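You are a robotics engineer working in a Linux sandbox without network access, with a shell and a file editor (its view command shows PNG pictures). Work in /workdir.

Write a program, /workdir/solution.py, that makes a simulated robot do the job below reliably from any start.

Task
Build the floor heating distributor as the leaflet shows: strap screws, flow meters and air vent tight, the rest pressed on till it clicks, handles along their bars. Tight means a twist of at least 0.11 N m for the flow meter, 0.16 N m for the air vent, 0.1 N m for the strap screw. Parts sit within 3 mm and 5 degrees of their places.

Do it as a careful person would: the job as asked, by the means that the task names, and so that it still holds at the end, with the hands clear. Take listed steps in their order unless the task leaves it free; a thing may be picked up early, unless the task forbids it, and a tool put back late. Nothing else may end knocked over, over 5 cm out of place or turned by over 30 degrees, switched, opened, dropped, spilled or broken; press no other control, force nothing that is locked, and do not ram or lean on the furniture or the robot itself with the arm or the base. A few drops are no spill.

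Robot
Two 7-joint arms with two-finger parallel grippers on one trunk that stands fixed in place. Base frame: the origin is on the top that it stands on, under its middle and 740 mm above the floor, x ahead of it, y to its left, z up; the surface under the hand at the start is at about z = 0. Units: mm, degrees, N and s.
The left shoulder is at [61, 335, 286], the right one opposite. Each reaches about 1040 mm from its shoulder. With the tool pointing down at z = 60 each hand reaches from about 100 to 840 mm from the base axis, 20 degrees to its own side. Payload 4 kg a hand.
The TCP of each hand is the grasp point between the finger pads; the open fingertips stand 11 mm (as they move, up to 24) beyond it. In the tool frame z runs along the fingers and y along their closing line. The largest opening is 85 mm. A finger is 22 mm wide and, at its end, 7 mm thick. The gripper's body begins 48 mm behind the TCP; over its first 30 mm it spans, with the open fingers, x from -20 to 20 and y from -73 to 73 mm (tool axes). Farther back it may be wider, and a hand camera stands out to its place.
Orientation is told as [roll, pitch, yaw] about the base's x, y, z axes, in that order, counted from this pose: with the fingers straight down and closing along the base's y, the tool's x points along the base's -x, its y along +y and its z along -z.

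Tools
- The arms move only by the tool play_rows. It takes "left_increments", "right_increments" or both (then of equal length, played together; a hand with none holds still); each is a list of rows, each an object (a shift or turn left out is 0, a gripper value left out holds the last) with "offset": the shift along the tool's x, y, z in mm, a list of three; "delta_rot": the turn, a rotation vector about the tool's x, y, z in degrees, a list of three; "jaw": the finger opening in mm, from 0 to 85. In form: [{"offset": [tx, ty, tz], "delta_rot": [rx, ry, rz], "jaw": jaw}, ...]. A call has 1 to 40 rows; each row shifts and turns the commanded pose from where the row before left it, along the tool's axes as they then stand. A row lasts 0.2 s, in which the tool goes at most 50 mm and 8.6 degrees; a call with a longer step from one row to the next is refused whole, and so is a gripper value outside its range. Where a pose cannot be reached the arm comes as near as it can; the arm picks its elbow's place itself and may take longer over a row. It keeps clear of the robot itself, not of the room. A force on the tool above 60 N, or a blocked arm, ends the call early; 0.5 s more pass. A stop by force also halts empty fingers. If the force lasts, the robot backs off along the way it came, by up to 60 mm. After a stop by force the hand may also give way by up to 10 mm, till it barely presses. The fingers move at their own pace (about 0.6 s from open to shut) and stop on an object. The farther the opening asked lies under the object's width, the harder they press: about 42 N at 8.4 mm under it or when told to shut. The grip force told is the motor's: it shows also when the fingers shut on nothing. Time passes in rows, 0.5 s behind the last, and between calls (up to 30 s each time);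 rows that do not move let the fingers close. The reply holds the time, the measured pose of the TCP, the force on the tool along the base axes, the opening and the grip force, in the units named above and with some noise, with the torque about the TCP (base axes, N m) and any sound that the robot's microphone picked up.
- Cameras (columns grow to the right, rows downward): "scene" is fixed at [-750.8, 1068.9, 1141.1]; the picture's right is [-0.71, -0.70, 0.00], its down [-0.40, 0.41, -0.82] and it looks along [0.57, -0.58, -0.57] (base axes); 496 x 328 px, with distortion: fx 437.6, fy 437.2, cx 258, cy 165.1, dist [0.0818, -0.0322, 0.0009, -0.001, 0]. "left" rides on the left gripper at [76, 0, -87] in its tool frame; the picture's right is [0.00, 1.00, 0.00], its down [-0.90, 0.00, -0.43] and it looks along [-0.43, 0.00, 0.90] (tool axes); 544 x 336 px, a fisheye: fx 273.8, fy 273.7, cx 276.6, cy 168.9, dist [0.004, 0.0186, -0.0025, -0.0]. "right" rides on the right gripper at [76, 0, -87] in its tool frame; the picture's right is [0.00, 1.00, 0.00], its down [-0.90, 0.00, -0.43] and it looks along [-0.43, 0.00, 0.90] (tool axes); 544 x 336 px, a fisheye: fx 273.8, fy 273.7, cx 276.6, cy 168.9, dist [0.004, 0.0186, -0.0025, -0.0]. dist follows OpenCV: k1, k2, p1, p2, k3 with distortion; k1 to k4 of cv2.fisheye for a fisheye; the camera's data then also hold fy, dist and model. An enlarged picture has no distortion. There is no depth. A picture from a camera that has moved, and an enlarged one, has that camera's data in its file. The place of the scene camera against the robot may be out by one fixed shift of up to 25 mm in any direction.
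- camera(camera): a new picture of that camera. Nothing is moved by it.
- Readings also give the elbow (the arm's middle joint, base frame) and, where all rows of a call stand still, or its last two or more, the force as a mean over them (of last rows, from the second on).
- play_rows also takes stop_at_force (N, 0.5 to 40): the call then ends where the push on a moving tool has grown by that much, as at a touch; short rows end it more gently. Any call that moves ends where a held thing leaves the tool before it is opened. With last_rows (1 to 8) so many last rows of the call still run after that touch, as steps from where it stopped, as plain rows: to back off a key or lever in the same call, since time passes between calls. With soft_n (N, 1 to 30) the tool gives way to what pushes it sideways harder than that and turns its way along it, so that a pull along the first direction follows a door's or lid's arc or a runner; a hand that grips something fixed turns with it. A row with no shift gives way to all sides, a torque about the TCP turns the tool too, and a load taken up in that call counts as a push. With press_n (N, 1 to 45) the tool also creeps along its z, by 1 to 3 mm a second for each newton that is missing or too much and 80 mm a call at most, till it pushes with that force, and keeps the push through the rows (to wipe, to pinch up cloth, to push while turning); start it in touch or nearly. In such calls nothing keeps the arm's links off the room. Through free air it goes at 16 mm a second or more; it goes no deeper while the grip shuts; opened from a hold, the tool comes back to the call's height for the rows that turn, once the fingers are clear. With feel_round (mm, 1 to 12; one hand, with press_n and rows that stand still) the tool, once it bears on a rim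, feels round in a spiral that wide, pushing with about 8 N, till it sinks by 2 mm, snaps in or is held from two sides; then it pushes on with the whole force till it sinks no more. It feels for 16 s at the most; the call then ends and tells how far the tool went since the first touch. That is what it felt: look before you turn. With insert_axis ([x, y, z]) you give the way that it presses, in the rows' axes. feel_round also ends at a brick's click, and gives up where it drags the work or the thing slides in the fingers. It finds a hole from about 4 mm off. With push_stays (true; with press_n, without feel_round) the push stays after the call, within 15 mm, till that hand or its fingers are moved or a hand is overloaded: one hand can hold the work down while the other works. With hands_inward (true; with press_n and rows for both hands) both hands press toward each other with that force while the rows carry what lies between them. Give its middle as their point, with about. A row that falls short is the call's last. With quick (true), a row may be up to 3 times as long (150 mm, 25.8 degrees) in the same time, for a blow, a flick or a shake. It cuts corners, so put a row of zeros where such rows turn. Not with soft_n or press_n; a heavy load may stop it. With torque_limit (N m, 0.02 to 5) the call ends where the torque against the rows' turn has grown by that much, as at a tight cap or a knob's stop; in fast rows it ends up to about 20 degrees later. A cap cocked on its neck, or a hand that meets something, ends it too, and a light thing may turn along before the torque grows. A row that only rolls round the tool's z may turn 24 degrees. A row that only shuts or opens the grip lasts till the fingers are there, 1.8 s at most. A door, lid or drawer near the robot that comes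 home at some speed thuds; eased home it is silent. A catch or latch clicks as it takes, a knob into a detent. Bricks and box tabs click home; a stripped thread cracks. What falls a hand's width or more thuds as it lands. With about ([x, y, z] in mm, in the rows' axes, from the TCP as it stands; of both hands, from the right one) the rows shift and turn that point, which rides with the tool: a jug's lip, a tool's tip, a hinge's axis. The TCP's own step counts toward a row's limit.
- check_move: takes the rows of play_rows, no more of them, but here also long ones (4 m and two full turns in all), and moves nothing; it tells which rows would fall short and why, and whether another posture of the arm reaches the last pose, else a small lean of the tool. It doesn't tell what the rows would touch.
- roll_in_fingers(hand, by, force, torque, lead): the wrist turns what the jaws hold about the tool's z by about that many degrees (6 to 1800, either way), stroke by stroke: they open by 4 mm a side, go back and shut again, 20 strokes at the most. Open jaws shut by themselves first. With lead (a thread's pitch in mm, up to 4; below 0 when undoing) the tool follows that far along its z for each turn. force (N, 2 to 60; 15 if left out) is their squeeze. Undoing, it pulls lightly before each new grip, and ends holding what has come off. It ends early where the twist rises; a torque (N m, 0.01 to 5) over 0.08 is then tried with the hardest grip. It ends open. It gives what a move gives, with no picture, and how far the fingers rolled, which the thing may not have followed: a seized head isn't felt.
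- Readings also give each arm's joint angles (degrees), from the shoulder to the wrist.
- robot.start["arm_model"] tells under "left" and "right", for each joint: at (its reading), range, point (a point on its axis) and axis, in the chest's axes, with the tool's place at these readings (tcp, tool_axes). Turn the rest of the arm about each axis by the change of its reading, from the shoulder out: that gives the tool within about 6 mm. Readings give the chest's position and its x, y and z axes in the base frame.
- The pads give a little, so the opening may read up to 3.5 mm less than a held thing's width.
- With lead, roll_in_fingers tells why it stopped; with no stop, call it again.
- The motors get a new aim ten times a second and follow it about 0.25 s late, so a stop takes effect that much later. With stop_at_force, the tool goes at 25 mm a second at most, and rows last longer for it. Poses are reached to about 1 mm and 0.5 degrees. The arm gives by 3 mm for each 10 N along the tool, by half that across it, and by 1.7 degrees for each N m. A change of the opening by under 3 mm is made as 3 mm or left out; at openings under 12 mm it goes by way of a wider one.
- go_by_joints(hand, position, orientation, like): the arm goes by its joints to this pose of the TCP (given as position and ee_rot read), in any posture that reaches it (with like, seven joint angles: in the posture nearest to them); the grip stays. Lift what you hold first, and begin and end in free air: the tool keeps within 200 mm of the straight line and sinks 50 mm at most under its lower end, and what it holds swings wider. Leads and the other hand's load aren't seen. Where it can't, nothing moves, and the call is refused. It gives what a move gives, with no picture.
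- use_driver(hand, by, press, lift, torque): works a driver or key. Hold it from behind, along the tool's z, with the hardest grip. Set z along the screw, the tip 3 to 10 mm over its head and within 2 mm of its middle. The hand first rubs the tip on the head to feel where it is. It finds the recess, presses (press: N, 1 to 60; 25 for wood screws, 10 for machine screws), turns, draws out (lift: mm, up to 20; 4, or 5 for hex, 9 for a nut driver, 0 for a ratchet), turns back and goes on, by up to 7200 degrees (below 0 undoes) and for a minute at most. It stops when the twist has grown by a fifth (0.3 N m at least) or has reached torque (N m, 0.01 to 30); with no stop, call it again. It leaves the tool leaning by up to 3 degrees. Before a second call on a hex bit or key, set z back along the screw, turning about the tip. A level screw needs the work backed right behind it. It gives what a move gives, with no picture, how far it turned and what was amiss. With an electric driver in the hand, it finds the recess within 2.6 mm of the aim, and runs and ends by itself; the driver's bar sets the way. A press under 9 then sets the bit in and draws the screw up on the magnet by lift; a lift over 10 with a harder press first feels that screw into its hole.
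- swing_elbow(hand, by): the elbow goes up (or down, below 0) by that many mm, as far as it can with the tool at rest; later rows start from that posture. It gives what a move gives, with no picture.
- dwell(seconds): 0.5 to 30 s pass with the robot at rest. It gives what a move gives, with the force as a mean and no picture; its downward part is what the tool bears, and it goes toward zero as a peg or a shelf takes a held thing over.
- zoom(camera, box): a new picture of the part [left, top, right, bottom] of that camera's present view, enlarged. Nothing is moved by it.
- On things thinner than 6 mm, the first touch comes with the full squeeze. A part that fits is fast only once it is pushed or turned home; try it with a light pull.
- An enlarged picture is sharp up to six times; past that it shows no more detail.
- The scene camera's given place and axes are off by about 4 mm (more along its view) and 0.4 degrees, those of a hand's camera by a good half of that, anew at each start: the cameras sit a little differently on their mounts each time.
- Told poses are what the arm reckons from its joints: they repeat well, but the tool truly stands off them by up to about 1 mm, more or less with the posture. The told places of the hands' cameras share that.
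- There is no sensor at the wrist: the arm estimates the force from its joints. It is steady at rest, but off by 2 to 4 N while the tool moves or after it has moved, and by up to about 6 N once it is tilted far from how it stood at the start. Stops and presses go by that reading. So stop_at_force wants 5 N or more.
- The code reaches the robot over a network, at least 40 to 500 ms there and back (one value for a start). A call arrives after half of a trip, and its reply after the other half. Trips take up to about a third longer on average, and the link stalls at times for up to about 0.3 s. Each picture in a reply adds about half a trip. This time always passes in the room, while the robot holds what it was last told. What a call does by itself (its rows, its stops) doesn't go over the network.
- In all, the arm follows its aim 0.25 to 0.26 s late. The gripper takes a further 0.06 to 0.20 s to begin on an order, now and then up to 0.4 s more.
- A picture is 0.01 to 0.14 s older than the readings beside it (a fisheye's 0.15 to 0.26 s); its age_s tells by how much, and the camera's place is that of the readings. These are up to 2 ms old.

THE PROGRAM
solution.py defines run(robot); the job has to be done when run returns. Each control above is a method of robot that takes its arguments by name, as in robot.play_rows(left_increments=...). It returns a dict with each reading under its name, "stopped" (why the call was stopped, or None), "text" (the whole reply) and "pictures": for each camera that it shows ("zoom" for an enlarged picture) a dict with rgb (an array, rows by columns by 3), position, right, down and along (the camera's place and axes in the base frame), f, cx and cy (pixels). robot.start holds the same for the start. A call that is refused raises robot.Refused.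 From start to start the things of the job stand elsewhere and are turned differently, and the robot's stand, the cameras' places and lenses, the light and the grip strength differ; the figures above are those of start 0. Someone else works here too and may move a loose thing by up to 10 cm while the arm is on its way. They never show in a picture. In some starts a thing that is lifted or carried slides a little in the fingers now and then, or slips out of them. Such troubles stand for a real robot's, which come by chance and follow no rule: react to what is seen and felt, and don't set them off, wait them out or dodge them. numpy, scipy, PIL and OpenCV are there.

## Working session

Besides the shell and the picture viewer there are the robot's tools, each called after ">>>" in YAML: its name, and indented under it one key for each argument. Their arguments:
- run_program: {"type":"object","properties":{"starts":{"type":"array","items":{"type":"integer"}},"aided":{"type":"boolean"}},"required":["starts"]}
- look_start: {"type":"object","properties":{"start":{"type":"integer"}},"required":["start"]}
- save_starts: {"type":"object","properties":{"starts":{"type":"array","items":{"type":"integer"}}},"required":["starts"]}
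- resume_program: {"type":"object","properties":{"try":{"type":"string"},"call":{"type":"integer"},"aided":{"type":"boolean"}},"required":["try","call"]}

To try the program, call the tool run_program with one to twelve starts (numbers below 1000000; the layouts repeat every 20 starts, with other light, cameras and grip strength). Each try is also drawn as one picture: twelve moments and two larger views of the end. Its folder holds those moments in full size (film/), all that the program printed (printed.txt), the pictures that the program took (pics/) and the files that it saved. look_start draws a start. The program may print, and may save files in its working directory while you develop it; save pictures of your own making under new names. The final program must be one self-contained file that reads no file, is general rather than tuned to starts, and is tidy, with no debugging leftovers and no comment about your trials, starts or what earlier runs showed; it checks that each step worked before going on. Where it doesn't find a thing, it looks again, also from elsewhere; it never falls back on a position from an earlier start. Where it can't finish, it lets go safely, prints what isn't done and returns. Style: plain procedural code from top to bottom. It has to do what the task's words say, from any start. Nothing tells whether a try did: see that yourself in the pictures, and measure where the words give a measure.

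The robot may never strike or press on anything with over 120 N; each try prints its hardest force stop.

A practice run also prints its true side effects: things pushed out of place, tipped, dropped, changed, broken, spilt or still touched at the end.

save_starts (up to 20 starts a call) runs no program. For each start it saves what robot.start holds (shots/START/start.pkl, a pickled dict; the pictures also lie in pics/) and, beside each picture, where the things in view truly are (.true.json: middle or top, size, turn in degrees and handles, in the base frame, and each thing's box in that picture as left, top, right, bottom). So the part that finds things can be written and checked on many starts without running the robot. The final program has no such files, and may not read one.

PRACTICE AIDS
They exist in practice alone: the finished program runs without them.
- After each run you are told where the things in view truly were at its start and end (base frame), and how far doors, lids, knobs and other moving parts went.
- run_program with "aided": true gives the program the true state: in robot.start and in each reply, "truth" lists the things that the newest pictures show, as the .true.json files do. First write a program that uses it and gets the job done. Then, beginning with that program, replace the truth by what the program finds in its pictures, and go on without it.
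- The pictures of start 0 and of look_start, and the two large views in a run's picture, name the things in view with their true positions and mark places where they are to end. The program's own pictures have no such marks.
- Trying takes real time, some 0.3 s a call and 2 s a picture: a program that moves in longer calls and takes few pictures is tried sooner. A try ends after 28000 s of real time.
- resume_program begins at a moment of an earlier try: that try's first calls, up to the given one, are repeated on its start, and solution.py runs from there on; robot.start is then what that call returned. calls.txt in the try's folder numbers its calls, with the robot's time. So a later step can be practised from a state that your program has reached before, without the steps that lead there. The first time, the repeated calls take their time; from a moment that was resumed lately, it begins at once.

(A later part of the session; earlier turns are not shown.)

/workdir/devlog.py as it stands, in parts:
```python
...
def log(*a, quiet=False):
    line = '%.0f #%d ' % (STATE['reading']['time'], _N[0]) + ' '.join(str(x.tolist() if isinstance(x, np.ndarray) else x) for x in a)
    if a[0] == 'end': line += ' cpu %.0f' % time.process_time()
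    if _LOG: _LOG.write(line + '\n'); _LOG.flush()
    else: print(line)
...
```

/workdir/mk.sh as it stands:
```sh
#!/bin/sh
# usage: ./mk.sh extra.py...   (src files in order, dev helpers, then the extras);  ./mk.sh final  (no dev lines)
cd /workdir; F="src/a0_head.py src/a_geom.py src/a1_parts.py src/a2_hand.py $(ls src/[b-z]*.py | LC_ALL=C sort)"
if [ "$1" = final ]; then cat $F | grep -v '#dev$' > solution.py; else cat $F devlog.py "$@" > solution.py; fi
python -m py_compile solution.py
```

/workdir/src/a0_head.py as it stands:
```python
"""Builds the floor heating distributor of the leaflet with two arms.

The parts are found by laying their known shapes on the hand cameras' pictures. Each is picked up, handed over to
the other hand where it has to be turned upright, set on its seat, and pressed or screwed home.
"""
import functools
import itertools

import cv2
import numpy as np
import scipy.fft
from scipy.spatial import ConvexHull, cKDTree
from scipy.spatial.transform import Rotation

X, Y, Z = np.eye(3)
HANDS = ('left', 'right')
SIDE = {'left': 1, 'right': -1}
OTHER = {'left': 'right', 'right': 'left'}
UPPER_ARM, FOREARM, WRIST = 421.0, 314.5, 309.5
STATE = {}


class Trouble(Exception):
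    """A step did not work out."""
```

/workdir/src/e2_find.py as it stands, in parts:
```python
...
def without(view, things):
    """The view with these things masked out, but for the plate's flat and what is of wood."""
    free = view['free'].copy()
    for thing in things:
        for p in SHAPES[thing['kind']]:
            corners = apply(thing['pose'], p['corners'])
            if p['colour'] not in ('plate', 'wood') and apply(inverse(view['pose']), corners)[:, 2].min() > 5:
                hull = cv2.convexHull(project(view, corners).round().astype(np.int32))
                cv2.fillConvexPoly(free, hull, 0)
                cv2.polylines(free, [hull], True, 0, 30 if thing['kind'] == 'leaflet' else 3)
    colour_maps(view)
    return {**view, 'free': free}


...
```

```bash
cd /workdir; cat src/i_fit.py src/z_run.py devlog.py; cat dv2.py
```

```text
# ---------------------------------------------------------------- fitting a part

# How far above its final place a part comes to rest before it is pressed or screwed home.
STANDS_PROUD = {'flow bar': 0, 'return bar': 0, 'strap': 0, 'screw': 6.2, 'flow meter': 5.8, 'lock ring': 2,
                'actuator': 1.2, 'thermometer': 5.6, 'air vent': 5.6, 'cap': 3, 'red handle': 4, 'blue handle': 4}
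TIGHT = {'screw': 0.1, 'flow meter': 0.11, 'air vent': 0.16}
UNLATCHED = ('flow bar', 'return bar', 'strap')


def leaflet_seats(plate):
    """The leaflet's steps in their order: each part's kind, the seat of what carries it, and its pose on that."""
    def seats(kind, hosts, poses):
        return [{'kind': kind, 'host': host, 'local': pose} for host in hosts for pose in poses]

    base = [{'part': plate}]
    flow = seats('flow bar', base, [shift(52, 0, 59.5) @ turn(Z, -90)])
    back = seats('return bar', base, [shift(-52, 0, 59.5) @ turn(Z, -90)])
    straps = seats('strap', base, [shift(0, y, 64.9) @ turn(Z, 90) for y in (-92, 92)])
    meters = seats('flow meter', flow, [shift(x, 0, 16.3) for x in (-50, 0, 50)])
    vent = seats('air vent', flow, [shift(128, 0, 16.1)])
    bars = sorted(flow + back, key=lambda seat: min(
        [abs(middle_of(bar)[1] - plate['pose'][1, 3]) for bar in things_of(seat['kind'])], default=999))
    return (bars + straps + seats('screw', straps, [shift(z=-1.4)]) + meters + seats('lock ring', meters, [shift(z=12.5)])
            + seats('actuator', back, [shift(x, 0, 16.1) for x in (-50, 0, 50)])
            + seats('thermometer', back, [shift(128, 0, 15.3)]) + vent + seats('cap', vent, [shift(z=47)])
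            + seats('blue handle', back, [shift(-142, 0, 25)]) + seats('red handle', flow, [shift(-142, 0, 25)]))


def press(hand, force, **options):
    """Pushes straight down for a while and eases off; returns how high the tool was under the push."""
    reply = rest(hand, 4 if options else 14, press_n=force, insert_axis=(-tool_of(hand)[2, :3]).tolist(), **options)
    tool = tool_of(hand)
    STATE['aim'][hand] = shift(z=-0.3 * max(reply[hand + '_ft_force'][2] - 3, 0)) @ tool
    play(hand, [tool] * 2)
    return tool[2, 3]


def look_at_seat(hand, seat):
    """From just above a seat, measures where the thing that carries it is."""
    host, part = seat['host']['part'], STATE['held'][hand]
    held_pose(hand)
    spots = [[x, 0, 0] for x in (-92, 92)] if 'bar' in part['kind'] else [[0, 0, 10]]
    views = [without(snap(hand, apply(place_of(seat), spot), 190 if host['kind'] == 'plate' else 120),
                     standing(but=host) + [part]) for spot in spots]
    pose, edges = fit(views, SHAPES[host['kind']], host['pose'], (0, 1), (2.5, 1.5, 1), count=1200)
    log('  host', host['kind'], (pose - host['pose'])[:2, 3].round(1), round(edges, 2), quiet=True); draw('t_' + part['kind'], views[0], [part, {**host, 'pose': pose}])  #dev
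    if edges > 0.25 and miss(pose, host['pose']) < 4:
        host['pose'] = pose


def set_on(hand, seat, spin):
    """Lowers the held part onto its seat, feeling for it where need be; a push fit is pushed in at once."""
    part = STATE['held'][hand]
    kind, resting = part['kind'], shift(z=STANDS_PROUD[part['kind']])
    come_over(use(hand), resting @ place_of(seat) @ turn(Z, spin) @ inverse(part['grasp']))
    grasp = part['grasp']
    check_hold(hand)
    if part['grasp'] is not grasp and plan_seating(hand, part, seat) is None:
        return
    look_at_seat(hand, seat)
    goal = resting @ place_of(seat) @ turn(Z, spin) @ inverse(part['grasp'])
    move(hand, shift(z=max(0, 8 - gap(widened(height_map(standing()), 4), apply(goal, load_skin(hand))))) @ goal, within=0.8)
    snaps = STATE['snaps']
    left = feel_way(hand, shift(z=-3) @ goal, 5, 18) - 3
    log('  down', kind, (tool_of(hand) - goal)[:3, 3].round(1), quiet=True)  #dev
    if left > 1.5:
        left = press(hand, 10 if kind in UNLATCHED else 7, feel_round=4) - goal[2, 3]
        log('felt', kind, (tool_of(hand) - goal)[:3, 3].round(1))  #dev
    if left > 3 or not grips(hand, part['width']):
        back_out(hand, airspace())
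        if grips(hand, part['width']):
            remeasure_hold(hand, snap(hand, apply(held_pose(hand), MIDDLES[kind]), frame_size(part)))
        raise Trouble(f'the {kind} did not go onto its seat')
    if kind not in TIGHT and kind not in UNLATCHED:
        press(hand, 28)
    let_go(hand, 8)
    part.update(seat=seat, pose=place_of(seat) @ turn(Z, spin), snapped=STATE['snaps'] > snaps)
    seat.update(part=part, hand=hand)


def upright_tool(hand, seat):
    """The tool pointing down along the seat's axis, turned as it is now, its middle on the seat."""
    return frame(place_of(seat)[:3, 3], -place_of(seat)[:3, 2], tool_of(hand)[:3, 1])


def touch_top(hand, seat, force=0):
    """Feels the top of a seated part with the fingertips, and may press it; returns how far it stands proud."""
    part, tool = seat['part'], upright_tool(hand, seat)
    opening = 18 if part['kind'] == 'lock ring' else 0
    tool = shift(z=-gap(height_map([part]), apply(tool, gripper_skin(opening)))) @ tool
    clear = shift(z=STANDS_PROUD[part['kind']] + 7) @ tool
    move(hand, shift(z=clear[2, 3] - tool_of(hand)[2, 3]) @ STATE['aim'][hand])
    move(hand, clear, jaw=opening)
    set_jaws(hand, opening)
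    proud = feel_way(hand, shift(z=-4) @ tool, 5, 20) - 4
    if force and proud > -3:
        proud = press(hand, force) - tool[2, 3]
    move(hand, clear)
    log('  top', part['kind'], round(proud, 1), 'force', force, 'snapped', part['snapped'], quiet=True)  #dev
    return proud


def press_home(hand, seat):
    """Presses a part from above unless it has clicked already, and checks its height."""
    part = seat['part']
    for force in (0 if part['snapped'] else 45, 45):
        if abs(touch_top(hand, seat, force)) < 2:
            return
    raise Trouble(f'the {part["kind"]} is not home')


def screw_home(hand, seat):
    """Rolls a part in the fingers till it is tight, and checks its height."""
    kind = seat['kind']
    point, _, width, depth, _ = PINCHES[kind][0]
    for _ in range(3):
        tool = shift(z=point[2] - depth + fingertip(width) + STANDS_PROUD[kind] / 2) @ upright_tool(hand, seat)
        set_jaws(hand, width + 8)
        move(hand, tool, 10, within=0.8)
        if kind == 'screw':
            feel_way(hand, shift(z=-4) @ tool, 5)
            move(hand, shift(z=tool_of(hand)[2, 3] + 0.8 - tool[2, 3]) @ tool, within=0.5)
            log('  floor', (tool_of(hand) - tool)[:3, 3].round(1), quiet=True)  #dev
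        stops = 0
        for _ in range(7):
            text = call('roll_in_fingers', hand=hand, by=1800 if not stops else 200, force=30, lead=0.05,
                        torque=1.5 * TIGHT[kind])['text']
            STATE['aim'][hand] = tool_of(hand)
            stops = stops + 1 if 'torque asked for' in text or 'too hard' in text else 0
            if stops == 2 or 'on nothing' in text:
                break
        proud = touch_top(hand, seat)
        if stops == 2 and abs(proud) < 2:
            return
        if abs(proud - 3) > 6:
            break
    raise Trouble(f'the {kind} is not tight')


# ---------------------------------------------------------------- the job

def loose_parts(*kinds):
    return [thing for thing in standing() if thing['kind'] in (kinds or COUNTS) and not thing.get('seat')]


def distance(a, b):
    """The gap between two things."""
    a, b = (apply(thing['pose'], SKINS[thing['kind']][::4]) for thing in (a, b))
    return cKDTree(a).query(b)[0].min()


def in_the_way(part, seat):
    """A loose part that lies where this one is to go, or that could not be taken any more once it is there."""
    fitted = {'kind': seat['kind'], 'pose': place_of(seat)}
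    for other in loose_parts():
        rest_of = [thing for thing in standing(but=other) if thing is not part]
        apart = distance(other, fitted)
        if other is not part and (apart < 15 or apart < 90 and not plan_pick(other, None, rest_of + [fitted])):
            if plan_pick(other, None, standing(but=other)):
                return other
    return None


def choose(seat):
    """The part to pick up next: one for the seat, or one that has to be moved aside first."""
    kind = seat['kind']
    if not loose_parts(kind):
        search(kind, STATE['last seen'].pop(kind, None))
    parts = sorted(loose_parts(kind), key=lambda part: np.linalg.norm(middle_of(part) - place_of(seat)[:3, 3]))
    for part in parts:
        if plan_pick(part, None, standing(but=part)):
            return in_the_way(part, seat) or part
    neighbours = sorted(loose_parts(), key=lambda other: distance(other, parts[0]))[1:]
    return next((other for other in neighbours if distance(other, parts[0]) < 60
                 and plan_pick(other, None, standing(but=other))), parts[0])


def advance(seat):
    """Does the next thing that brings a part nearer to being home on this seat."""
    hand = next((hand for hand in HANDS if STATE['held'][hand]), None)
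    part = STATE['held'].get(hand)
    if seat.get('part'):
        try:
            (screw_home if seat['kind'] in TIGHT else press_home)(seat['hand'], seat)
        except Trouble:
            seat.pop('part')['seat'] = None
            raise
        seat['done'] = True
    elif part is None:
        part = choose(seat)
        pick(part, seat if part['kind'] == seat['kind'] else None)
    elif part['kind'] != seat['kind'] or part['rough']:
        put_aside(hand)
    elif (spin := plan_seating(hand, part, seat)) is not None:
        set_on(hand, seat, spin)
    elif (plan := plan_handover(hand, part, seat)):
        hand_over(hand, plan)
    else:
        put_aside(hand)


def install(seat):
    """Fits one part, starting over from where things stand after each trouble."""
    troubles = 0
    for _ in range(40):
        try:
            advance(seat)
        except Trouble as trouble:
            print(f'{trouble}; trying again')
            log('trouble', trouble, quiet=True)  #dev
            troubles += 1
            if troubles > 9:
                raise
            recover()
        if seat.get('done'):
            seat.pop('maps', None)
            log('done', seat['kind'], quiet=True)  #dev
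            return
    raise Trouble(f'the {seat["kind"]} could not be brought to its seat')


def find_cradles(places):
    """With the bars gone, the cradles that lay under them can be seen."""
    for place in places:
        if not any(np.linalg.norm(middle_of(cradle) - place) < 80 for cradle in things_of('cradle')):
            STATE['things'] += look_round('cradle', place, standing(), 0.7)


def finish():
    """Lays down whatever is still held, and takes the hands away."""
    for step in [recover] + [functools.partial(action, hand) for action in (put_down_if_held, park) for hand in HANDS]:
        try:
            step()
        except Trouble as trouble:
            print(trouble)


def put_down_if_held(hand):
    if STATE['held'][hand]:
        put_aside(hand)


def run(robot):
    seats = []
    try:
        wake(robot)
        seats = leaflet_seats(survey())
        bar_places = [middle_of(bar) for bar in things_of('flow bar', 'return bar') if middle_of(bar)[2] > 38]
        for seat in seats:
            install(seat)
            if seat is seats[1]:
                find_cradles(bar_places)
    except Trouble as trouble:
        print(f'stopping, since {trouble}')
    finish()
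    left = [seat['kind'] for seat in seats if not seat.get('done')] if seats else ['everything']
    print('not done: ' + ', '.join(left) if left else 'the distributor is built')
    log('end')  #dev


import pickle, time, os
_N = [0, 0]
_LOG = open('log.txt', 'a') if __name__ != '__main__' else None
def log(*a, quiet=False):
    line = '%.0f #%d ' % (STATE['reading']['time'], _N[0]) + ' '.join(str(x.tolist() if isinstance(x, np.ndarray) else x) for x in a)
    if a[0] == 'end': line += ' cpu %.0f' % time.process_time()
    if _LOG: _LOG.write(line + '\n'); _LOG.flush()
    else: print(line)
def log_call(control, arguments, reply):
    _N[0] += 1
    extra = [l for l in reply['text'].splitlines() if not l.startswith(('time', 'left_', 'right_', 'chest'))]
    if control != 'zoom' and (extra or reply['stopped']): log('    >', control, {k: v for k, v in arguments.items() if 'incr' not in k and k not in ('like', 'insert_axis')}, ' | '.join(extra)[:300])
def keep_views(name, views):
    if KEEP: pickle.dump([{**{k: v for k, v in w.items() if k not in ('maps', 'free')}, 'free': np.packbits(w['free'] > 0.5)} for w in views if w], open(name + '.pkl', 'wb'))
def draw(name, view, items):
    im = view['rgb'][:, :, ::-1].copy()
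    for t in items:
        eye = apply(inverse(t['pose']), view['pose'][:3, 3]); sc = view['f'] / np.linalg.norm(eye)
        P, _ = outline(SHAPES[t['kind']], eye, 3 / sc)
        u = project(view, apply(t['pose'], P)).round().astype(int); u = u[((u >= 0) & (u < im.shape[1::-1])).all(1)]
        im[u[:, 1], u[:, 0]] = (0, 255, 0)
    _N[1] += 1
    cv2.imwrite('d%04d_%03d_%s.jpg' % (_N[0], _N[1], name.replace(' ', '_')), im, [1, 92])
KEEP = True
import pickle,glob,re,os,sys,time,json
os.chdir('/workdir')
for f in ['src/a0_head.py','src/a_geom.py','src/a1_parts.py','src/a2_hand.py']+sorted(glob.glob('src/[b-z]*.py')): exec(compile(open(f).read(),f,'exec'))
def views_of(run,name='small'):
    vs=pickle.load(open(f'{run}/{name}.pkl','rb'))
    for v in vs:
        h,w=v['rgb'].shape[:2]; v['free']=np.unpackbits(v['free'])[:h*w].reshape(h,w)
    return vs
def photo_mosaic(vs,z=10,s=1.0,box=(-70,760,-790,790)):
    xs=np.arange(box[1],box[0],-1/s); ys=np.arange(box[3],box[2],-1/s); P=np.dstack([*np.meshgrid(xs,ys,indexing='ij'),np.full((len(xs),len(ys)),z)])
    out=np.zeros(P.shape,np.uint8); best=np.full(P.shape[:2],1e9)
    for v in vs:
        u=project(v,P).astype(np.float32); c=on_plane(v,[272,272],z)[0]
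        d=np.abs(P[...,:2]-c[:2]).max(2)+1e3*(cv2.remap(v['free'],u,None,1)<0.99); m=d<best
        out[m]=cv2.remap(v['rgb'],u,None,1)[m]; best[m]=d[m]
    return out[:,:,::-1].copy()
def overlay(view,items,s=1,gain=1.1,colour=(0,255,0)):
    im=cv2.resize(np.clip(view['rgb'][:,:,::-1]*gain,0,255).astype(np.uint8),None,fx=s,fy=s)
    for shape,pose in items:
        eye=apply(inverse(pose),view['pose'][:3,3]); sc=view['f']/np.linalg.norm(eye)
        P,_=outline(shape,eye,3/sc/s)
        for u in project(view,apply(pose,P)):
            x,y=((u+0.5)*s-0.5).round().astype(int)
            if 0<=x<im.shape[1] and 0<=y<im.shape[0]: im[y,x]=colour
    return im
def sheet(ims,cols,out):
    H=max(i.shape[0] for i in ims);W=max(i.shape[1] for i in ims); M=np.zeros((-(-len(ims)//cols)*H,cols*W,3),np.uint8)
    for k,i in enumerate(ims): M[k//cols*H:k//cols*H+i.shape[0],k%cols*W:k%cols*W+i.shape[1]]=i
    cv2.imwrite(out,M)
RUNS={int(d.split('start')[1])%20:d for d in sorted(glob.glob('runs/03[123]_start*')) if os.path.exists(d+'/small.pkl')}
NAMES={'bracket strap':'strap','valve actuator':'actuator','red valve handle':'red handle','blue valve handle':'blue handle','strap screw':'screw'}
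def truth_of(k):
    out=[]
    for f in glob.glob(f'shots/{k}/pics/*.true.json'):
        for t in json.load(open(f))['things']:
            kind=NAMES.get(t['name'],t['name'])
            if kind not in SHAPES or any(o[0]==kind and np.linalg.norm(np.subtract(o[2]['centre'],t['centre']))<3 for o in out): continue
            c=corners_of(SHAPES[kind]); mid=(c.min(0)+c.max(0))/2
            if 'bar' in kind: mid=np.array([-9.3,0,-3]); R=turn(Z,t['yaw'])@turn(X,t['tilt'])
            else: R=turn(Z,t['yaw'])@turn(Y,t['tilt'])
            out.append((kind,shift(*t['centre'])@R@shift(*-mid),t))
    return out
def log(*a,quiet=False): print(*a)
def draw(*a): pass
def offline(k):
    start=pickle.load(open(f'shots/{k}/start.pkl','rb'))
    STATE.update(reading=dict(start), chest=np.array(start['chest position']), model={}, aim={}, snaps=0,held=dict.fromkeys(HANDS), mount={h: np.eye(4) for h in HANDS})
    for hand in HANDS:
        model = {name: np.array(value, float) for name, value in start['arm_model'][hand].items()}
        model.update(axis=unit(model['axis']), tool=frame(model['tcp'], *model['tool_axes'][:0:-1]))
        STATE['model'][hand], STATE['aim'][hand] = model, tool_of(hand)
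```

```bash
cd /workdir; sed -i "s/30 if thing\['kind'\] == 'leaflet' else 3/12 if thing['kind'] == 'leaflet' else 3/" src/e2_find.py; ./mk.sh; ls runs | tail -5; df -h . | tail -1; free -m | head -2
```

```text
033_start295
033_start316
033_start337
033_start358
033_start379
/dev/vda        252G  3.0G   79G   4% /
               total        used        free      shared  buff/cache   available
Mem:            3984         338        3414          13         452        3646
```

>>> run_program:
  starts: [0,3,5]

```text
start 0: the program ran to its end; ended at 962 s after 490 calls; force stops 0; side effects: hm screw0 is still touched; picture: runs/034_start0/film.png
truly, at the start (base frame, mm): flow bar middle [175.0, 99.0, 36.0], turned -61.0 degrees; return bar middle [346.0, -275.0, 42.0], turned 0.0 degrees; bracket strap middle [428.0, 118.0, 8.0], turned -110.0 degrees; bracket strap middle [482.0, -115.0, 8.0], turned 8.0 degrees; flow meter middle [241.0, 284.0, 10.0], turned -1.0 degrees; flow meter middle [315.0, 339.0, 10.0], turned 84.0 degrees; flow meter middle [283.0, 422.0, 10.0], turned -78.0 degrees; lock ring middle [444.0, 500.0, 8.0], turned -90.0 degrees; lock ring middle [306.0, 520.0, 8.0], turned -89.0 degrees; lock ring middle [512.0, 243.0, 8.0], turned -26.0 degrees; valve actuator middle [433.0, -357.0, 20.0], turned 13.0 degrees; valve actuator middle [314.0, -391.0, 20.0], turned -123.0 degrees; valve actuator middle [285.0, -467.0, 20.0], turned -40.0 degrees; red valve handle middle [553.0, 415.0, 11.0], turned 56.0 degrees; blue valve handle middle [235.0, -347.0, 11.0], turned 152.0 degrees; strap screw middle [210.0, 392.0, 4.0], turned 113.0 degrees
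truly, at the end (base frame, mm): flow bar middle [372.0, -32.0, 56.0], turned -90.0 degrees; return bar middle [269.0, -32.0, 56.0], turned -90.0 degrees; bracket strap middle [319.0, 52.0, 73.0], turned -89.0 degrees; bracket strap middle [321.0, -133.0, 73.0], turned -90.0 degrees; flow meter middle [241.0, 288.0, 10.0], turned 74.0 degrees; flow meter middle [315.0, 339.0, 10.0], turned 84.0 degrees; flow meter middle [283.0, 422.0, 10.0], turned -78.0 degrees; lock ring middle [444.0, 500.0, 8.0], turned -90.0 degrees; lock ring middle [306.0, 520.0, 8.0], turned -89.0 degrees; lock ring middle [512.0, 243.0, 8.0], turned -26.0 degrees; valve actuator middle [433.0, -357.0, 20.0], turned 13.0 degrees; valve actuator middle [314.0, -391.0, 20.0], turned -123.0 degrees; valve actuator middle [285.0, -467.0, 20.0], turned -40.0 degrees; red valve handle middle [553.0, 415.0, 11.0], turned 56.0 degrees; blue valve handle middle [235.0, -347.0, 11.0], turned 152.0 degrees; strap screw middle [287.0, 584.0, 305.0], turned -74.0 degrees
the screw is not tight; trying again
the screw did not go onto its seat; trying again
there is no free spot for the screw; trying again
there is no free spot for the screw; trying again
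there is no free spot for the screw; trying again
there is no free spot for the screw; trying again
there is no free spot for the screw; trying again
there is no free spot for the screw; trying again
there is no free spot for the screw; trying again
there is no free spot for the screw; trying again
stopping, since there is no free spot for the screw
there is no free spot for the screw
not done: screw, screw, flow meter, flow meter, flow meter, lock ring, lock ring, lock ring, actuator, actuator, actuator, thermometer, air vent, cap, blue handle, red handle

start 3: the program ran to its end; ended at 826 s after 483 calls; force stops 0; side effects: hm screw0 is still touched; picture: runs/034_start3/film.png
truly, at the start (base frame, mm): flow bar middle [324.0, 284.0, 42.0], turned 1.0 degrees; return bar middle [346.0, -175.0, 42.0], turned 0.0 degrees; bracket strap middle [609.0, 376.0, 8.0], turned -155.0 degrees; bracket strap middle [577.0, -277.0, 8.0], turned -89.0 degrees; flow meter middle [439.0, 547.0, 10.0], turned 47.0 degrees; flow meter middle [301.0, 623.0, 10.0], turned 76.0 degrees; flow meter middle [485.0, 354.0, 10.0], turned 92.0 degrees; lock ring middle [133.0, 492.0, 8.0], turned -138.0 degrees; lock ring middle [515.0, 552.0, 8.0], turned -90.0 degrees; lock ring middle [335.0, 482.0, 8.0], turned 42.0 degrees; valve actuator middle [198.0, -1.0, 20.0], turned 78.0 degrees; valve actuator middle [184.0, -75.0, 20.0], turned -176.0 degrees; valve actuator middle [279.0, -318.0, 20.0], turned -99.0 degrees; red valve handle middle [251.0, 486.0, 11.0], turned -153.0 degrees; blue valve handle middle [133.0, -61.0, 11.0], turned -69.0 degrees; strap screw middle [532.0, 418.0, 4.0], turned 173.0 degrees
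truly, at the end (base frame, mm): flow bar middle [372.0, 68.0, 56.0], turned -90.0 degrees; return bar middle [268.0, 70.0, 56.0], turned -90.0 degrees; bracket strap middle [320.0, 152.0, 73.0], turned -91.0 degrees; bracket strap middle [320.0, -32.0, 73.0], turned -91.0 degrees; flow meter middle [439.0, 547.0, 10.0], turned 47.0 degrees; flow meter middle [301.0, 623.0, 10.0], turned 76.0 degrees; flow meter middle [489.0, 354.0, 10.0], turned 16.0 degrees; lock ring middle [133.0, 492.0, 8.0], turned -138.0 degrees; lock ring middle [515.0, 552.0, 8.0], turned -90.0 degrees; lock ring middle [335.0, 482.0, 8.0], turned 42.0 degrees; valve actuator middle [198.0, -1.0, 20.0], turned 78.0 degrees; valve actuator middle [184.0, -75.0, 20.0], turned -176.0 degrees; valve actuator middle [279.0, -318.0, 20.0], turned -99.0 degrees; red valve handle middle [251.0, 486.0, 11.0], turned -153.0 degrees; blue valve handle middle [133.0, -61.0, 11.0], turned -69.0 degrees; strap screw middle [289.0, 580.0, 300.0], turned 113.0 degrees
the fingers shut to 0 mm on the strap; trying again
the strap is not where it was; trying again
the screw has moved; trying again
there is no free spot for the screw; trying again
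there is no free spot for the screw; trying again
there is no free spot for the screw; trying again
there is no free spot for the screw; trying again
there is no free spot for the screw; trying again
there is no free spot for the screw; trying again
there is no free spot for the screw; trying again
there is no free spot for the screw; trying again
there is no free spot for the screw; trying again
stopping, since there is no free spot for the screw
there is no free spot for the screw
not done: screw, screw, flow meter, flow meter, flow meter, lock ring, lock ring, lock ring, actuator, actuator, actuator, thermometer, air vent, cap, blue handle, red handle

start 5: the program ran to its end; ended at 1053 s after 578 calls; force stops 0; side effects: hm screw0 is still touched; picture: runs/034_start5/film.png
truly, at the start (base frame, mm): flow bar middle [346.0, 95.0, 42.0], turned 0.0 degrees; return bar middle [346.0, -375.0, 42.0], turned 0.0 degrees; bracket strap middle [573.0, 236.0, 8.0], turned -72.0 degrees; bracket strap middle [473.0, -178.0, 8.0], turned -21.0 degrees; flow meter middle [152.0, -161.0, 10.0], turned 56.0 degrees; flow meter middle [364.0, 301.0, 10.0], turned 72.0 degrees; flow meter middle [482.0, -79.0, 10.0], turned -112.0 degrees; lock ring middle [317.0, 158.0, 8.0], turned -11.0 degrees; lock ring middle [534.0, 348.0, 8.0], turned -129.0 degrees; lock ring middle [472.0, 0.0, 8.0], turned -41.0 degrees; valve actuator middle [43.0, -472.0, 20.0], turned 178.0 degrees; valve actuator middle [116.0, -84.0, 20.0], turned 161.0 degrees; valve actuator middle [365.0, -571.0, 20.0], turned -66.0 degrees; red valve handle middle [254.0, 340.0, 11.0], turned -11.0 degrees; blue valve handle middle [253.0, -474.0, 11.0], turned -93.0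 degrees; strap screw middle [391.0, 179.0, 4.0], turned -20.0 degrees
truly, at the end (base frame, mm): flow bar middle [372.0, -132.0, 56.0], turned -90.0 degrees; return bar middle [268.0, -132.0, 56.0], turned -90.0 degrees; bracket strap middle [320.0, -48.0, 73.0], turned -90.0 degrees; bracket strap middle [321.0, -233.0, 74.0], turned -90.0 degrees; flow meter middle [152.0, -161.0, 10.0], turned 56.0 degrees; flow meter middle [368.0, 300.0, 10.0], turned -4.0 degrees; flow meter middle [485.0, -81.0, 10.0], turned -37.0 degrees; lock ring middle [317.0, 158.0, 8.0], turned -11.0 degrees; lock ring middle [534.0, 348.0, 8.0], turned -129.0 degrees; lock ring middle [472.0, 0.0, 8.0], turned -41.0 degrees; valve actuator middle [43.0, -472.0, 20.0], turned 178.0 degrees; valve actuator middle [116.0, -84.0, 20.0], turned 161.0 degrees; valve actuator middle [365.0, -571.0, 20.0], turned -66.0 degrees; red valve handle middle [254.0, 340.0, 11.0], turned -11.0 degrees; blue valve handle middle [253.0, -474.0, 11.0], turned -93.0 degrees; strap screw middle [291.0, -581.0, 301.0], turned 47.0 degrees
the screw did not go onto its seat; trying again
the screw is not where it was; trying again
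the screw is not where it was; trying again
the screw did not go onto its seat; trying again
there is no free spot for the screw; trying again
there is no free spot for the screw; trying again
there is no free spot for the screw; trying again
there is no free spot for the screw; trying again
there is no free spot for the screw; trying again
there is no free spot for the screw; trying again
stopping, since there is no free spot for the screw
there is no free spot for the screw
not done: screw, screw, flow meter, flow meter, flow meter, lock ring, lock ring, lock ring, actuator, actuator, actuator, thermometer, air vent, cap, blue handle, red handle
```

```bash
cd /workdir; cut -c1-260 runs/034_start0/log.txt | grep -v 'no free spot' | head -120
```

```text
1 #1     > play_rows {} left joints allow a turn about the tool's z of: [330.0, -20.0]
3 #2     > play_rows {} right joints allow a turn about the tool's z of: [340.0, -10.0]
31 #11     > play_rows {} left joints allow a turn about the tool's z of: [250.0, -250.0]
44 #17     > play_rows {} right joints allow a turn about the tool's z of: [250.0, -250.0]
49 #20     > play_rows {} right joints allow a turn about the tool's z of: [180.0, -180.0]
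54 #23     > play_rows {} right joints allow a turn about the tool's z of: [330.0, -120.0]
59 #26     > play_rows {} right joints allow a turn about the tool's z of: [320.0, -160.0]
64 #29     > play_rows {} right joints allow a turn about the tool's z of: [330.0, -50.0]
68 #32     > play_rows {} right joints allow a turn about the tool's z of: [360.0, -80.0]
83 #38     > play_rows {} right joints allow a turn about the tool's z of: [120.0, -240.0]
86 #41     > play_rows {} right joints allow a turn about the tool's z of: [190.0, -270.0]
95 #45     > play_rows {} right joints allow a turn about the tool's z of: [50.0, -360.0]
95 #46 cal right 8 [-0.28, -0.71, -1.87] [0.0, -0.03, -0.04] 0.58 [319.3, -40.4, 0.0]
107 #50     > play_rows {} right joints allow a turn about the tool's z of: [260.0, -230.0]
111 #53     > play_rows {} right joints allow a turn about the tool's z of: [240.0, -250.0]
115 #57     > play_rows {} right joints allow a turn about the tool's z of: [170.0, -170.0]
119 #61     > play_rows {} right joints allow a turn about the tool's z of: [190.0, -190.0]
122 #64     > play_rows {} right joints allow a turn about the tool's z of: [190.0, -190.0]
125 #67     > play_rows {} right joints allow a turn about the tool's z of: [180.0, -180.0]
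129 #71     > play_rows {} right joints allow a turn about the tool's z of: [270.0, -270.0]
136 #76     > play_rows {} right joints allow a turn about the tool's z of: [260.0, -230.0]
148 #81     > play_rows {} right joints allow a turn about the tool's z of: [250.0, -270.0]
153 #84     > play_rows {} right joints allow a turn about the tool's z of: [260.0, -260.0]
157 #88     > play_rows {} right joints allow a turn about the tool's z of: [180.0, -180.0]
160 #92     > play_rows {} right joints allow a turn about the tool's z of: [190.0, -190.0]
164 #95     > play_rows {} right joints allow a turn about the tool's z of: [190.0, -190.0]
167 #98     > play_rows {} right joints allow a turn about the tool's z of: [180.0, -180.0]
170 #101     > play_rows {} right joints allow a turn about the tool's z of: [180.0, -180.0]
174 #104     > play_rows {} right joints allow a turn about the tool's z of: [210.0, -250.0]
184 #109     > play_rows {} left joints allow a turn about the tool's z of: [180.0, -180.0]
189 #112     > play_rows {} left joints allow a turn about the tool's z of: [320.0, -120.0]
194 #115     > play_rows {} left joints allow a turn about the tool's z of: [310.0, -80.0]
199 #118     > play_rows {} left joints allow a turn about the tool's z of: [320.0, -50.0]
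203 #121     > play_rows {} left joints allow a turn about the tool's z of: [360.0, -70.0]
218 #127     > play_rows {} left joints allow a turn about the tool's z of: [130.0, -250.0]
221 #130     > play_rows {} left joints allow a turn about the tool's z of: [160.0, -260.0]
229 #134     > play_rows {} left joints allow a turn about the tool's z of: [160.0, -340.0]
229 #135 cal left 8 [3.29, 1.1, 2.87] [0.02, 0.06, 0.05] 0.57 [318.7, -40.4, 0.0]
241 #139     > play_rows {} left joints allow a turn about the tool's z of: [230.0, -260.0]
245 #142     > play_rows {} left joints allow a turn about the tool's z of: [250.0, -240.0]
248 #146     > play_rows {} left joints allow a turn about the tool's z of: [170.0, -170.0]
252 #150     > play_rows {} left joints allow a turn about the tool's z of: [190.0, -190.0]
255 #153     > play_rows {} left joints allow a turn about the tool's z of: [190.0, -190.0]
259 #156     > play_rows {} left joints allow a turn about the tool's z of: [180.0, -180.0]
262 #160     > play_rows {} left joints allow a turn about the tool's z of: [270.0, -270.0]
270 #165     > play_rows {} left joints allow a turn about the tool's z of: [230.0, -260.0]
282 #170     > play_rows {} left joints allow a turn about the tool's z of: [270.0, -250.0]
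286 #173     > play_rows {} left joints allow a turn about the tool's z of: [260.0, -260.0]
290 #177     > play_rows {} left joints allow a turn about the tool's z of: [180.0, -180.0]
294 #181     > play_rows {} left joints allow a turn about the tool's z of: [190.0, -190.0]
294 #182 survey plate[319,-40,40]0.53 leaflet[596,-47,133]0.00 driver[373,-531,14]0.70 flowbar[172,99,32]0.68 returnbar[345,-273,42]0.66 cradle[355,194,14]0.81 strap[427,117,7]0.95 strap[482,-115,7]0.94 block[450,343,8]0.94 actuator[284,-467,20]0.88 actuator[4
309 #184     > play_rows {} right joints allow a turn about the tool's z of: [170.0, -170.0]
318 #187     > play_rows {} right joints allow a turn about the tool's z of: [170.0, -170.0]
318 #188   measure flow bar [172.7, 99.6, 31.9] 0.65
318 #188 pick flow bar right [173.0, 100.0, 32.0] cost 0.1 tilt 5 True
319 #189     > play_rows {} right joints allow a turn about the tool's z of: [170.0, -170.0]
324 #191     > play_rows {} right joints allow a turn about the tool's z of: [230.0, -190.0]
324 #192   flat 0.55 propped 0.58 [0.4, -0.0, 1.0] 1.0
324 #192   measure flow bar [174.6, 99.3, 37.1] 0.68
325 #193     > play_rows {} right joints allow a turn about the tool's z of: [210.0, -190.0]
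329 #194     > play_rows {'stop_at_force': 8} right joints allow a turn about the tool's z of: [180.0, -190.0]
331 #195     > play_rows {} right joints allow a turn about the tool's z of: [180.0, -190.0]
331 #195   grip right 34.1 of 34
333 #196     > play_rows {} right joints allow a turn about the tool's z of: [190.0, -190.0]
334 #197     > play_rows {} right joints allow a turn about the tool's z of: [220.0, -190.0]
335 #198     > play_rows {} right joints allow a turn about the tool's z of: [220.0, -190.0]
335 #199   hold flow bar moved 8.4 edges 0.42 w 34.1 [-1.5, -0.4, 0.0] [-0.0, -3.9, 0.0]
342 #202     > play_rows {} left joints allow a turn about the tool's z of: [260.0, -160.0]
342 #203 slid flow bar [-1.4, 0.0, -0.9] [-0.0, -0.2, -0.0] 0.51 2
354 #208     > play_rows {} right joints allow a turn about the tool's z of: [280.0, -190.0]
354 #209   hold flow bar moved 3.8 edges 0.44 w 34.1 [1.4, -0.4, 0.0] [-0.0, -1.2, 0.0]
354 #211   host plate [0.2, 0.4] 0.72
356 #212     > play_rows {} right joints allow a turn about the tool's z of: [280.0, -190.0]
358 #213     > play_rows {'stop_at_force': 5} right joints allow a turn about the tool's z of: [280.0, -190.0] | stopped in row 4 (right hand): the force on the tool changed by as much as was asked; the commanded pose now lies on the row's line, as far along a
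358 #213   down flow bar [0.4, 0.0, 31.5]
362 #214     > play_rows {'press_n': 10, 'feel_round': 4} right joints allow a turn about the tool's z of: [280.0, -190.0] | the right tool went since the first touch: [-0.2, -0.9, -27.8] | stopped in row 4 (right hand): it sank and bears again, or is held fro
363 #215     > play_rows {} right joints allow a turn about the tool's z of: [280.0, -190.0]
363 #215 felt flow bar [0.6, -1.1, 1.6]
364 #216     > play_rows {} right joints allow a turn about the tool's z of: [280.0, -190.0]
366 #217     > play_rows {} right joints allow a turn about the tool's z of: [280.0, -190.0]
367 #218     > play_rows {} right joints allow a turn about the tool's z of: [280.0, -190.0]
368 #219     > play_rows {} right joints allow a turn about the tool's z of: [280.0, -190.0]
370 #220     > play_rows {'stop_at_force': 5} right joints allow a turn about the tool's z of: [280.0, -190.0] | stopped in row 7 (right hand): the force on the tool changed by as much as was asked; the commanded pose now lies on the row's line, as far along a
374 #221     > play_rows {'press_n': 45} right joints allow a turn about the tool's z of: [280.0, -190.0]
375 #222     > play_rows {} right joints allow a turn about the tool's z of: [280.0, -190.0]
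376 #223     > play_rows {} right joints allow a turn about the tool's z of: [280.0, -190.0]
377 #224     > play_rows {} right joints allow a turn about the tool's z of: [280.0, -190.0]
377 #224   top flow bar -0.5 force 45 snapped False
377 #224 done flow bar
379 #225     > play_rows {} right joints allow a turn about the tool's z of: [280.0, -190.0]
383 #227     > play_rows {} right joints allow a turn about the tool's z of: [270.0, -270.0]
383 #228   measure return bar [344.7, -272.9, 42.4] 0.64
383 #228 pick return bar right [345.0, -273.0, 42.0] cost 0.4 tilt 5 True
384 #229     > play_rows {} right joints allow a turn about the tool's z of: [270.0, -270.0]
388 #231     > play_rows {} right joints allow a turn about the tool's z of: [260.0, -280.0]
388 #232   flat 0.48 propped 0.63 [1.1, -0.1, 7.3] 0.7
388 #232   measure return bar [344.7, -275.0, 43.4] 0.63
390 #233     > play_rows {} right joints allow a turn about the tool's z of: [260.0, -280.0]
394 #234     > play_rows {'stop_at_force': 8} right joints allow a turn about the tool's z of: [240.0, -260.0]
396 #235     > play_rows {} right joints allow a turn about the tool's z of: [240.0, -260.0]
396 #235   grip right 34.1 of 34
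397 #236     > play_rows {} right joints allow a turn about the tool's z of: [240.0, -260.0]
398 #237     > play_rows {} right joints allow a turn about the tool's z of: [240.0, -260.0]
398 #238   hold return bar moved 1.3 edges 0.56 w 34.1 [-0.4, -0.6, 0.1] [-0.0, -0.4, -0.0]
413 #244     > play_rows {} right joints allow a turn about the tool's z of: [90.0, -360.0]
413 #245   hold return bar moved 1.1 edges 0.61 w 34.1 [0.1, 0.4, 0.1] [-0.0, -0.5, 0.0]
413 #247   host plate [0.8, -0.4] 0.5
415 #248     > play_rows {} right joints allow a turn about the tool's z of: [90.0, -360.0]
419 #249     > play_rows {'stop_at_force': 5} right joints allow a turn about the tool's z of: [100.0, -360.0] | stopped in row 15 (right hand): the force on the tool changed by as much as was asked; the commanded pose now lies on the row's line, as far along 
419 #249   down return bar [0.0, 0.2, 1.6]
436 #250     > play_rows {'press_n': 10, 'feel_round': 4} right joints allow a turn about the tool's z of: [100.0, -360.0] | the right tool went since the first touch: [0.1, 1.4, -0.9]
437 #251     > play_rows {} right joints allow a turn about the tool's z of: [100.0, -360.0]
437 #251 felt return bar [0.0, 1.8, 0.2]
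438 #252     > play_rows {} right joints allow a turn about the tool's z of: [100.0, -360.0]
440 #253     > play_rows {} right joints allow a turn about the tool's z of: [90.0, -360.0]
441 #254     > play_rows {} right joints allow a turn about the tool's z of: [90.0, -360.0]
442 #255     > play_rows {} right joints allow a turn about the tool's z of: [90.0, -360.0]
443 #256     > play_rows {} right joints allow a turn about the tool's z of: [90.0, -360.0]
445 #257     > play_rows {'stop_at_force': 5} right joints allow a turn about the tool's z of: [100.0, -360.0] | stopped in row 6 (right hand): the force on the tool changed by as much as was asked; the commanded pose now lies on the row's line, as far along a
449 #258     > play_rows {'press_n': 45} right joints allow a turn about the tool's z of: [100.0, -360.0]
```

```bash
cd /workdir; python - <<'E'
s=open('devlog.py').read()
s=s.replace("""if not l.startswith(('time', 'left_', 'right_', 'chest'))]""","""if not l.startswith(('time', 'left_', 'right_', 'chest')) and 'joints allow' not in l]
    extra = [l.replace('the force on the tool changed by as much as was asked', 'touch').split('; the commanded pose')[0] for l in extra]""")
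open('devlog.py','w').write(s)
E
cat > lg.sh <<'E'
#!/bin/sh
# usage: ./lg.sh run_dir_prefix [from_time]
sed -e 's/\(left\|right\) joints allow a turn about the tool.s z of: \[[^]]*\]\( | \)\?//g' -e 's/the force on the tool changed by as much as was asked.*/touch/' runs/$1/log.txt | grep -v '> play_rows {[^}]*} *$' | grep -v 'touch$' | awk -v t=${2:-0} -v u=${3:-99999} '$1>=t && $1<=u' | cut -c1-${W:-200} | uniq -f2
E
chmod +x lg.sh; ./lg.sh 034_start0 450; grep survey runs/034_start0/log.txt
```

```text
452 #261   top return bar 0.0 force 45 snapped False
452 #261 done return bar
484 #276   measure strap [481.4, -115.1, 7.5] 0.95
484 #276 pick strap right [481.0, -115.0, 7.0] cost 0.2 tilt 0 True
493 #281   flat 0.94 propped 0.92 [0.6, -0.0, 1.5] 5.5
493 #281   measure strap [481.3, -115.0, 7.5] 0.88
498 #284   grip right 18.0 of 18
502 #288   hold strap moved 0.7 edges 0.86 w 18.0 [-0.2, -0.6, 0.0] [0.0, -0.3, -0.0]
512 #293   hold strap moved 0.8 edges 0.66 w 18.0 [-0.7, -0.2, 0.0] [-0.0, -0.0, 0.0]
512 #294   host plate [-0.2, 0.2] 0.67
517 #296   down strap [-0.0, -0.5, 3.1]
524 #297     > play_rows {'press_n': 10, 'feel_round': 4} the right tool went since the first touch: [0.4, -0.1, -3.1] | stopped in row 4 (right hand): it sank and bears again, or is held from two sid
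525 #298 felt strap [0.8, -0.2, -0.1]
538 #307   top strap -0.3 force 45 snapped False
538 #307 done strap
551 #315   measure strap [427.0, 117.3, 7.5] 0.95
551 #315 pick strap left [427.0, 117.0, 7.0] cost 0.0 tilt 0 True
556 #319   flat 0.84 propped 0.87 [0.5, -0.2, 2.3] 0.7
556 #319   measure strap [426.2, 117.6, 7.5] 0.9
562 #322   grip left 18.0 of 18
566 #326   hold strap moved 2.2 edges 0.66 w 18.0 [0.2, 0.6, -0.1] [0.0, 2.0, 0.0]
572 #330   hold strap moved 0.9 edges 0.55 w 18.0 [0.1, -0.0, -0.1] [-0.0, 0.9, -0.0]
572 #331   host plate [-1.1, -0.4] 0.7
575 #333   down strap [0.1, 0.1, 8.7]
592 #334     > play_rows {'press_n': 10, 'feel_round': 4} the left tool went since the first touch: [-2.7, 1.6, -3.6] | stopped in row 4 (left hand): it sank and bears again, or is held from two sides
593 #335 felt strap [-2.2, 1.5, -0.7]
606 #344   top strap -0.7 force 45 snapped False
606 #344 done strap
614 #349   measure screw [482.3, 305.6, 4.6] 0.63
614 #349 pick screw left [482.0, 306.0, 5.0] cost 0.3 tilt 0 True
620 #353   flat 0.48 propped 0.48 [0.0, -0.1, 0.3] 1.1
620 #353   measure screw [481.7, 305.2, 4.6] 0.48
626 #356   grip left 4.3 of 5
630 #360   hold screw moved 1.2 edges 0.67 w 4.3 [-0.6, 0.8, 0.1] [0.0, -1.7, 0.0]
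654 #370   meet screw [2.5, -5.7, 1.0] 16.9 0.69
660 #373   grip right 11.3 of 10.5
682 #382   hold screw moved 3.7 edges 0.25 w 11.3 [-0.1, -0.6, -0.5] [-0.0, 20.4, -0.0]
697 #388 slid screw [-5.3, 0.0, 3.4] [-0.0, -4.3, -0.0] 0.33 2
711 #393   host strap [-1.5, -1.1] 0.64
715 #395   down screw [0.5, -0.6, 6.0]
726 #396     > play_rows {'press_n': 7, 'feel_round': 4} the right tool went since the first touch: [3.5, -0.9, -5.2] | stopped in row 4 (right hand): it sank and bears again, or is held from two side
727 #397 felt screw [4.1, -0.8, 0.9]
733 #402   floor [0.1, 0.1, -0.2]
770 #403     > roll_in_fingers {'hand': 'right', 'by': 1800, 'force': 30, 'lead': 0.05, 'torque': 0.15000000000000002} fingers rolled: 420.0 | strokes: 3 | stopped: the grip shut on nothing
777 #408   top screw -3.9 force 0 snapped False
777 #408 trouble the screw is not tight
788 #414   measure screw [209.8, 391.4, 4.6] 0.63
788 #414 pick screw right [210.0, 391.0, 5.0] cost 3.2 tilt 15 False
793 #418   flat 0.45 propped 0.45 [0.0, -0.0, 0.4] 1.4
793 #418   measure screw [209.8, 391.4, 4.6] 0.52
798 #421   grip right 10.8 of 10.5
801 #423 aside screw [169.0, 55.0, 27.0]
822 #433   measure screw [160.1, 61.1, 4.6] 0.61
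822 #433 pick screw right [160.0, 61.0, 5.0] cost 0.4 tilt 0 True
831 #438   flat 0.44 propped 0.43 [-0.1, 0.0, 0.4] 0.7
831 #438   measure screw [160.5, 61.6, 4.6] 0.41
837 #441   grip right 4.8 of 5
840 #445   hold screw moved 4.0 edges 0.40 w 4.8 [1.3, -0.1, -0.4] [0.0, 16.0, 0.0]
848 #449 slid screw [-0.2, 0.0, -1.2] [0.0, -1.4, 0.0] 0.49 2
872 #460   meet screw [-3.6, -11.5, 3.8] 31.8 0.53
879 #463   grip left 10.8 of 10.5
897 #472   hold screw moved 1.5 edges 0.46 w 10.8 [-0.1, 0.5, 0.1] [-0.0, -7.4, 0.0]
897 #473   host strap [-0.2, 0.5] 0.79
901 #475   down screw [0.3, 0.2, 7.8]
918 #476     > play_rows {'press_n': 7, 'feel_round': 4} the left tool went since the first touch: [3.9, 2.5, -0.7]
920 #477 felt screw [3.7, 2.0, 6.5]
934 #485 slid screw [-2.5, 0.0, 0.0] [0.0, -21.8, 0.0] 0.34 2
944 #488 trouble the screw did not go onto its seat
944 #488 trouble there is no free spot for the screw
962 #490 end cpu 47
294 #182 survey plate[319,-40,40]0.53 leaflet[596,-47,133]0.00 driver[373,-531,14]0.70 flowbar[172,99,32]0.68 returnbar[345,-273,42]0.66 cradle[355,194,14]0.81 strap[427,117,7]0.95 strap[482,-115,7]0.94 block[450,343,8]0.94 actuator[284,-467,20]0.88 actuator[432,-357,20]0.87 redhandle[552,413,10]0.83 actuator[313,-391,20]0.81 flowmeter[315,338,10]0.79 flowmeter[240,283,10]0.78 lockring[445,498,8]0.76 airvent[388,412,16]0.75 thermometer[463,-438,13]0.75 lockring[306,519,8]0.74 bluehandle[233,-347,10]0.74 lockring[511,241,8]0.74 flowmeter[284,420,10]0.71 cap[189,326,7]0.73 screw[210,391,5]0.61 screw[482,305,5]0.58
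```

```bash
cd /workdir; ls runs/034_start0/*.jpg | sed 's/.*\///' | tr '\n' ' '; cat mont.py
```

```text
d0188_001_m_flow_bar.jpg d0192_002_m_flow_bar.jpg d0199_003_h_flow_bar.jpg d0203_004_s_flow_bar.jpg d0203_005_s_flow_bar.jpg d0209_006_h_flow_bar.jpg d0211_007_t_flow_bar.jpg d0228_008_m_return_bar.jpg d0232_009_m_return_bar.jpg d0238_010_h_return_bar.jpg d0245_011_h_return_bar.jpg d0247_012_t_return_bar.jpg d0276_013_m_strap.jpg d0281_014_m_strap.jpg d0288_015_h_strap.jpg d0293_016_h_strap.jpg d0294_017_t_strap.jpg d0315_018_m_strap.jpg d0319_019_m_strap.jpg d0326_020_h_strap.jpg d0330_021_h_strap.jpg d0331_022_t_strap.jpg d0349_023_m_screw.jpg d0353_024_m_screw.jpg d0360_025_h_screw.jpg d0370_026_o_screw.jpg d0370_027_o_screw.jpg d0382_028_h_screw.jpg d0388_029_s_screw.jpg d0388_030_s_screw.jpg d0393_031_t_screw.jpg d0414_032_m_screw.jpg d0418_033_m_screw.jpg d0433_034_m_screw.jpg d0438_035_m_screw.jpg d0445_036_h_screw.jpg d0449_037_s_screw.jpg d0449_038_s_screw.jpg d0460_039_o_screw.jpg d0460_040_o_screw.jpg d0472_041_h_screw.jpg d0473_042_t_screw.jpg d0485_043_s_screw.jpg d0485_044_s_screw.jpg import cv2,numpy as np,glob,sys,os
def mont(fs,out,cols=4,size=None,gain=1.0):
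    ims=[]
    for f in fs:
        im=cv2.imread(f)
        if size: 
            s=size/max(im.shape[:2]); im=cv2.resize(im,None,fx=s,fy=s,interpolation=cv2.INTER_AREA)
        im=np.clip(im*gain,0,255).astype(np.uint8)
        cv2.putText(im,os.path.basename(f)[:-4],(4,14),0,0.45,(0,255,255),1)
        ims.append(im)
    H=max(i.shape[0] for i in ims);W=max(i.shape[1] for i in ims)
    rows=(len(ims)+cols-1)//cols
    M=np.zeros((rows*H,cols*W,3),np.uint8)
    for k,i in enumerate(ims): M[k//cols*H:k//cols*H+i.shape[0],k%cols*W:k%cols*W+i.shape[1]]=i
    cv2.imwrite(out,M)
if __name__=='__main__':
    a=sys.argv
    mont(a[4:],a[1],int(a[2]),int(a[3]) or None)
```

```bash
cd /workdir; R=runs/034_start0; python mont.py tmp/a.png 4 400 $R/d0353* $R/d0360* $R/d0370* $R/d0382* $R/d0388* $R/d0393* $R/d0445* $R/d0460* $R/d0472*
```

```text
(no output)
```

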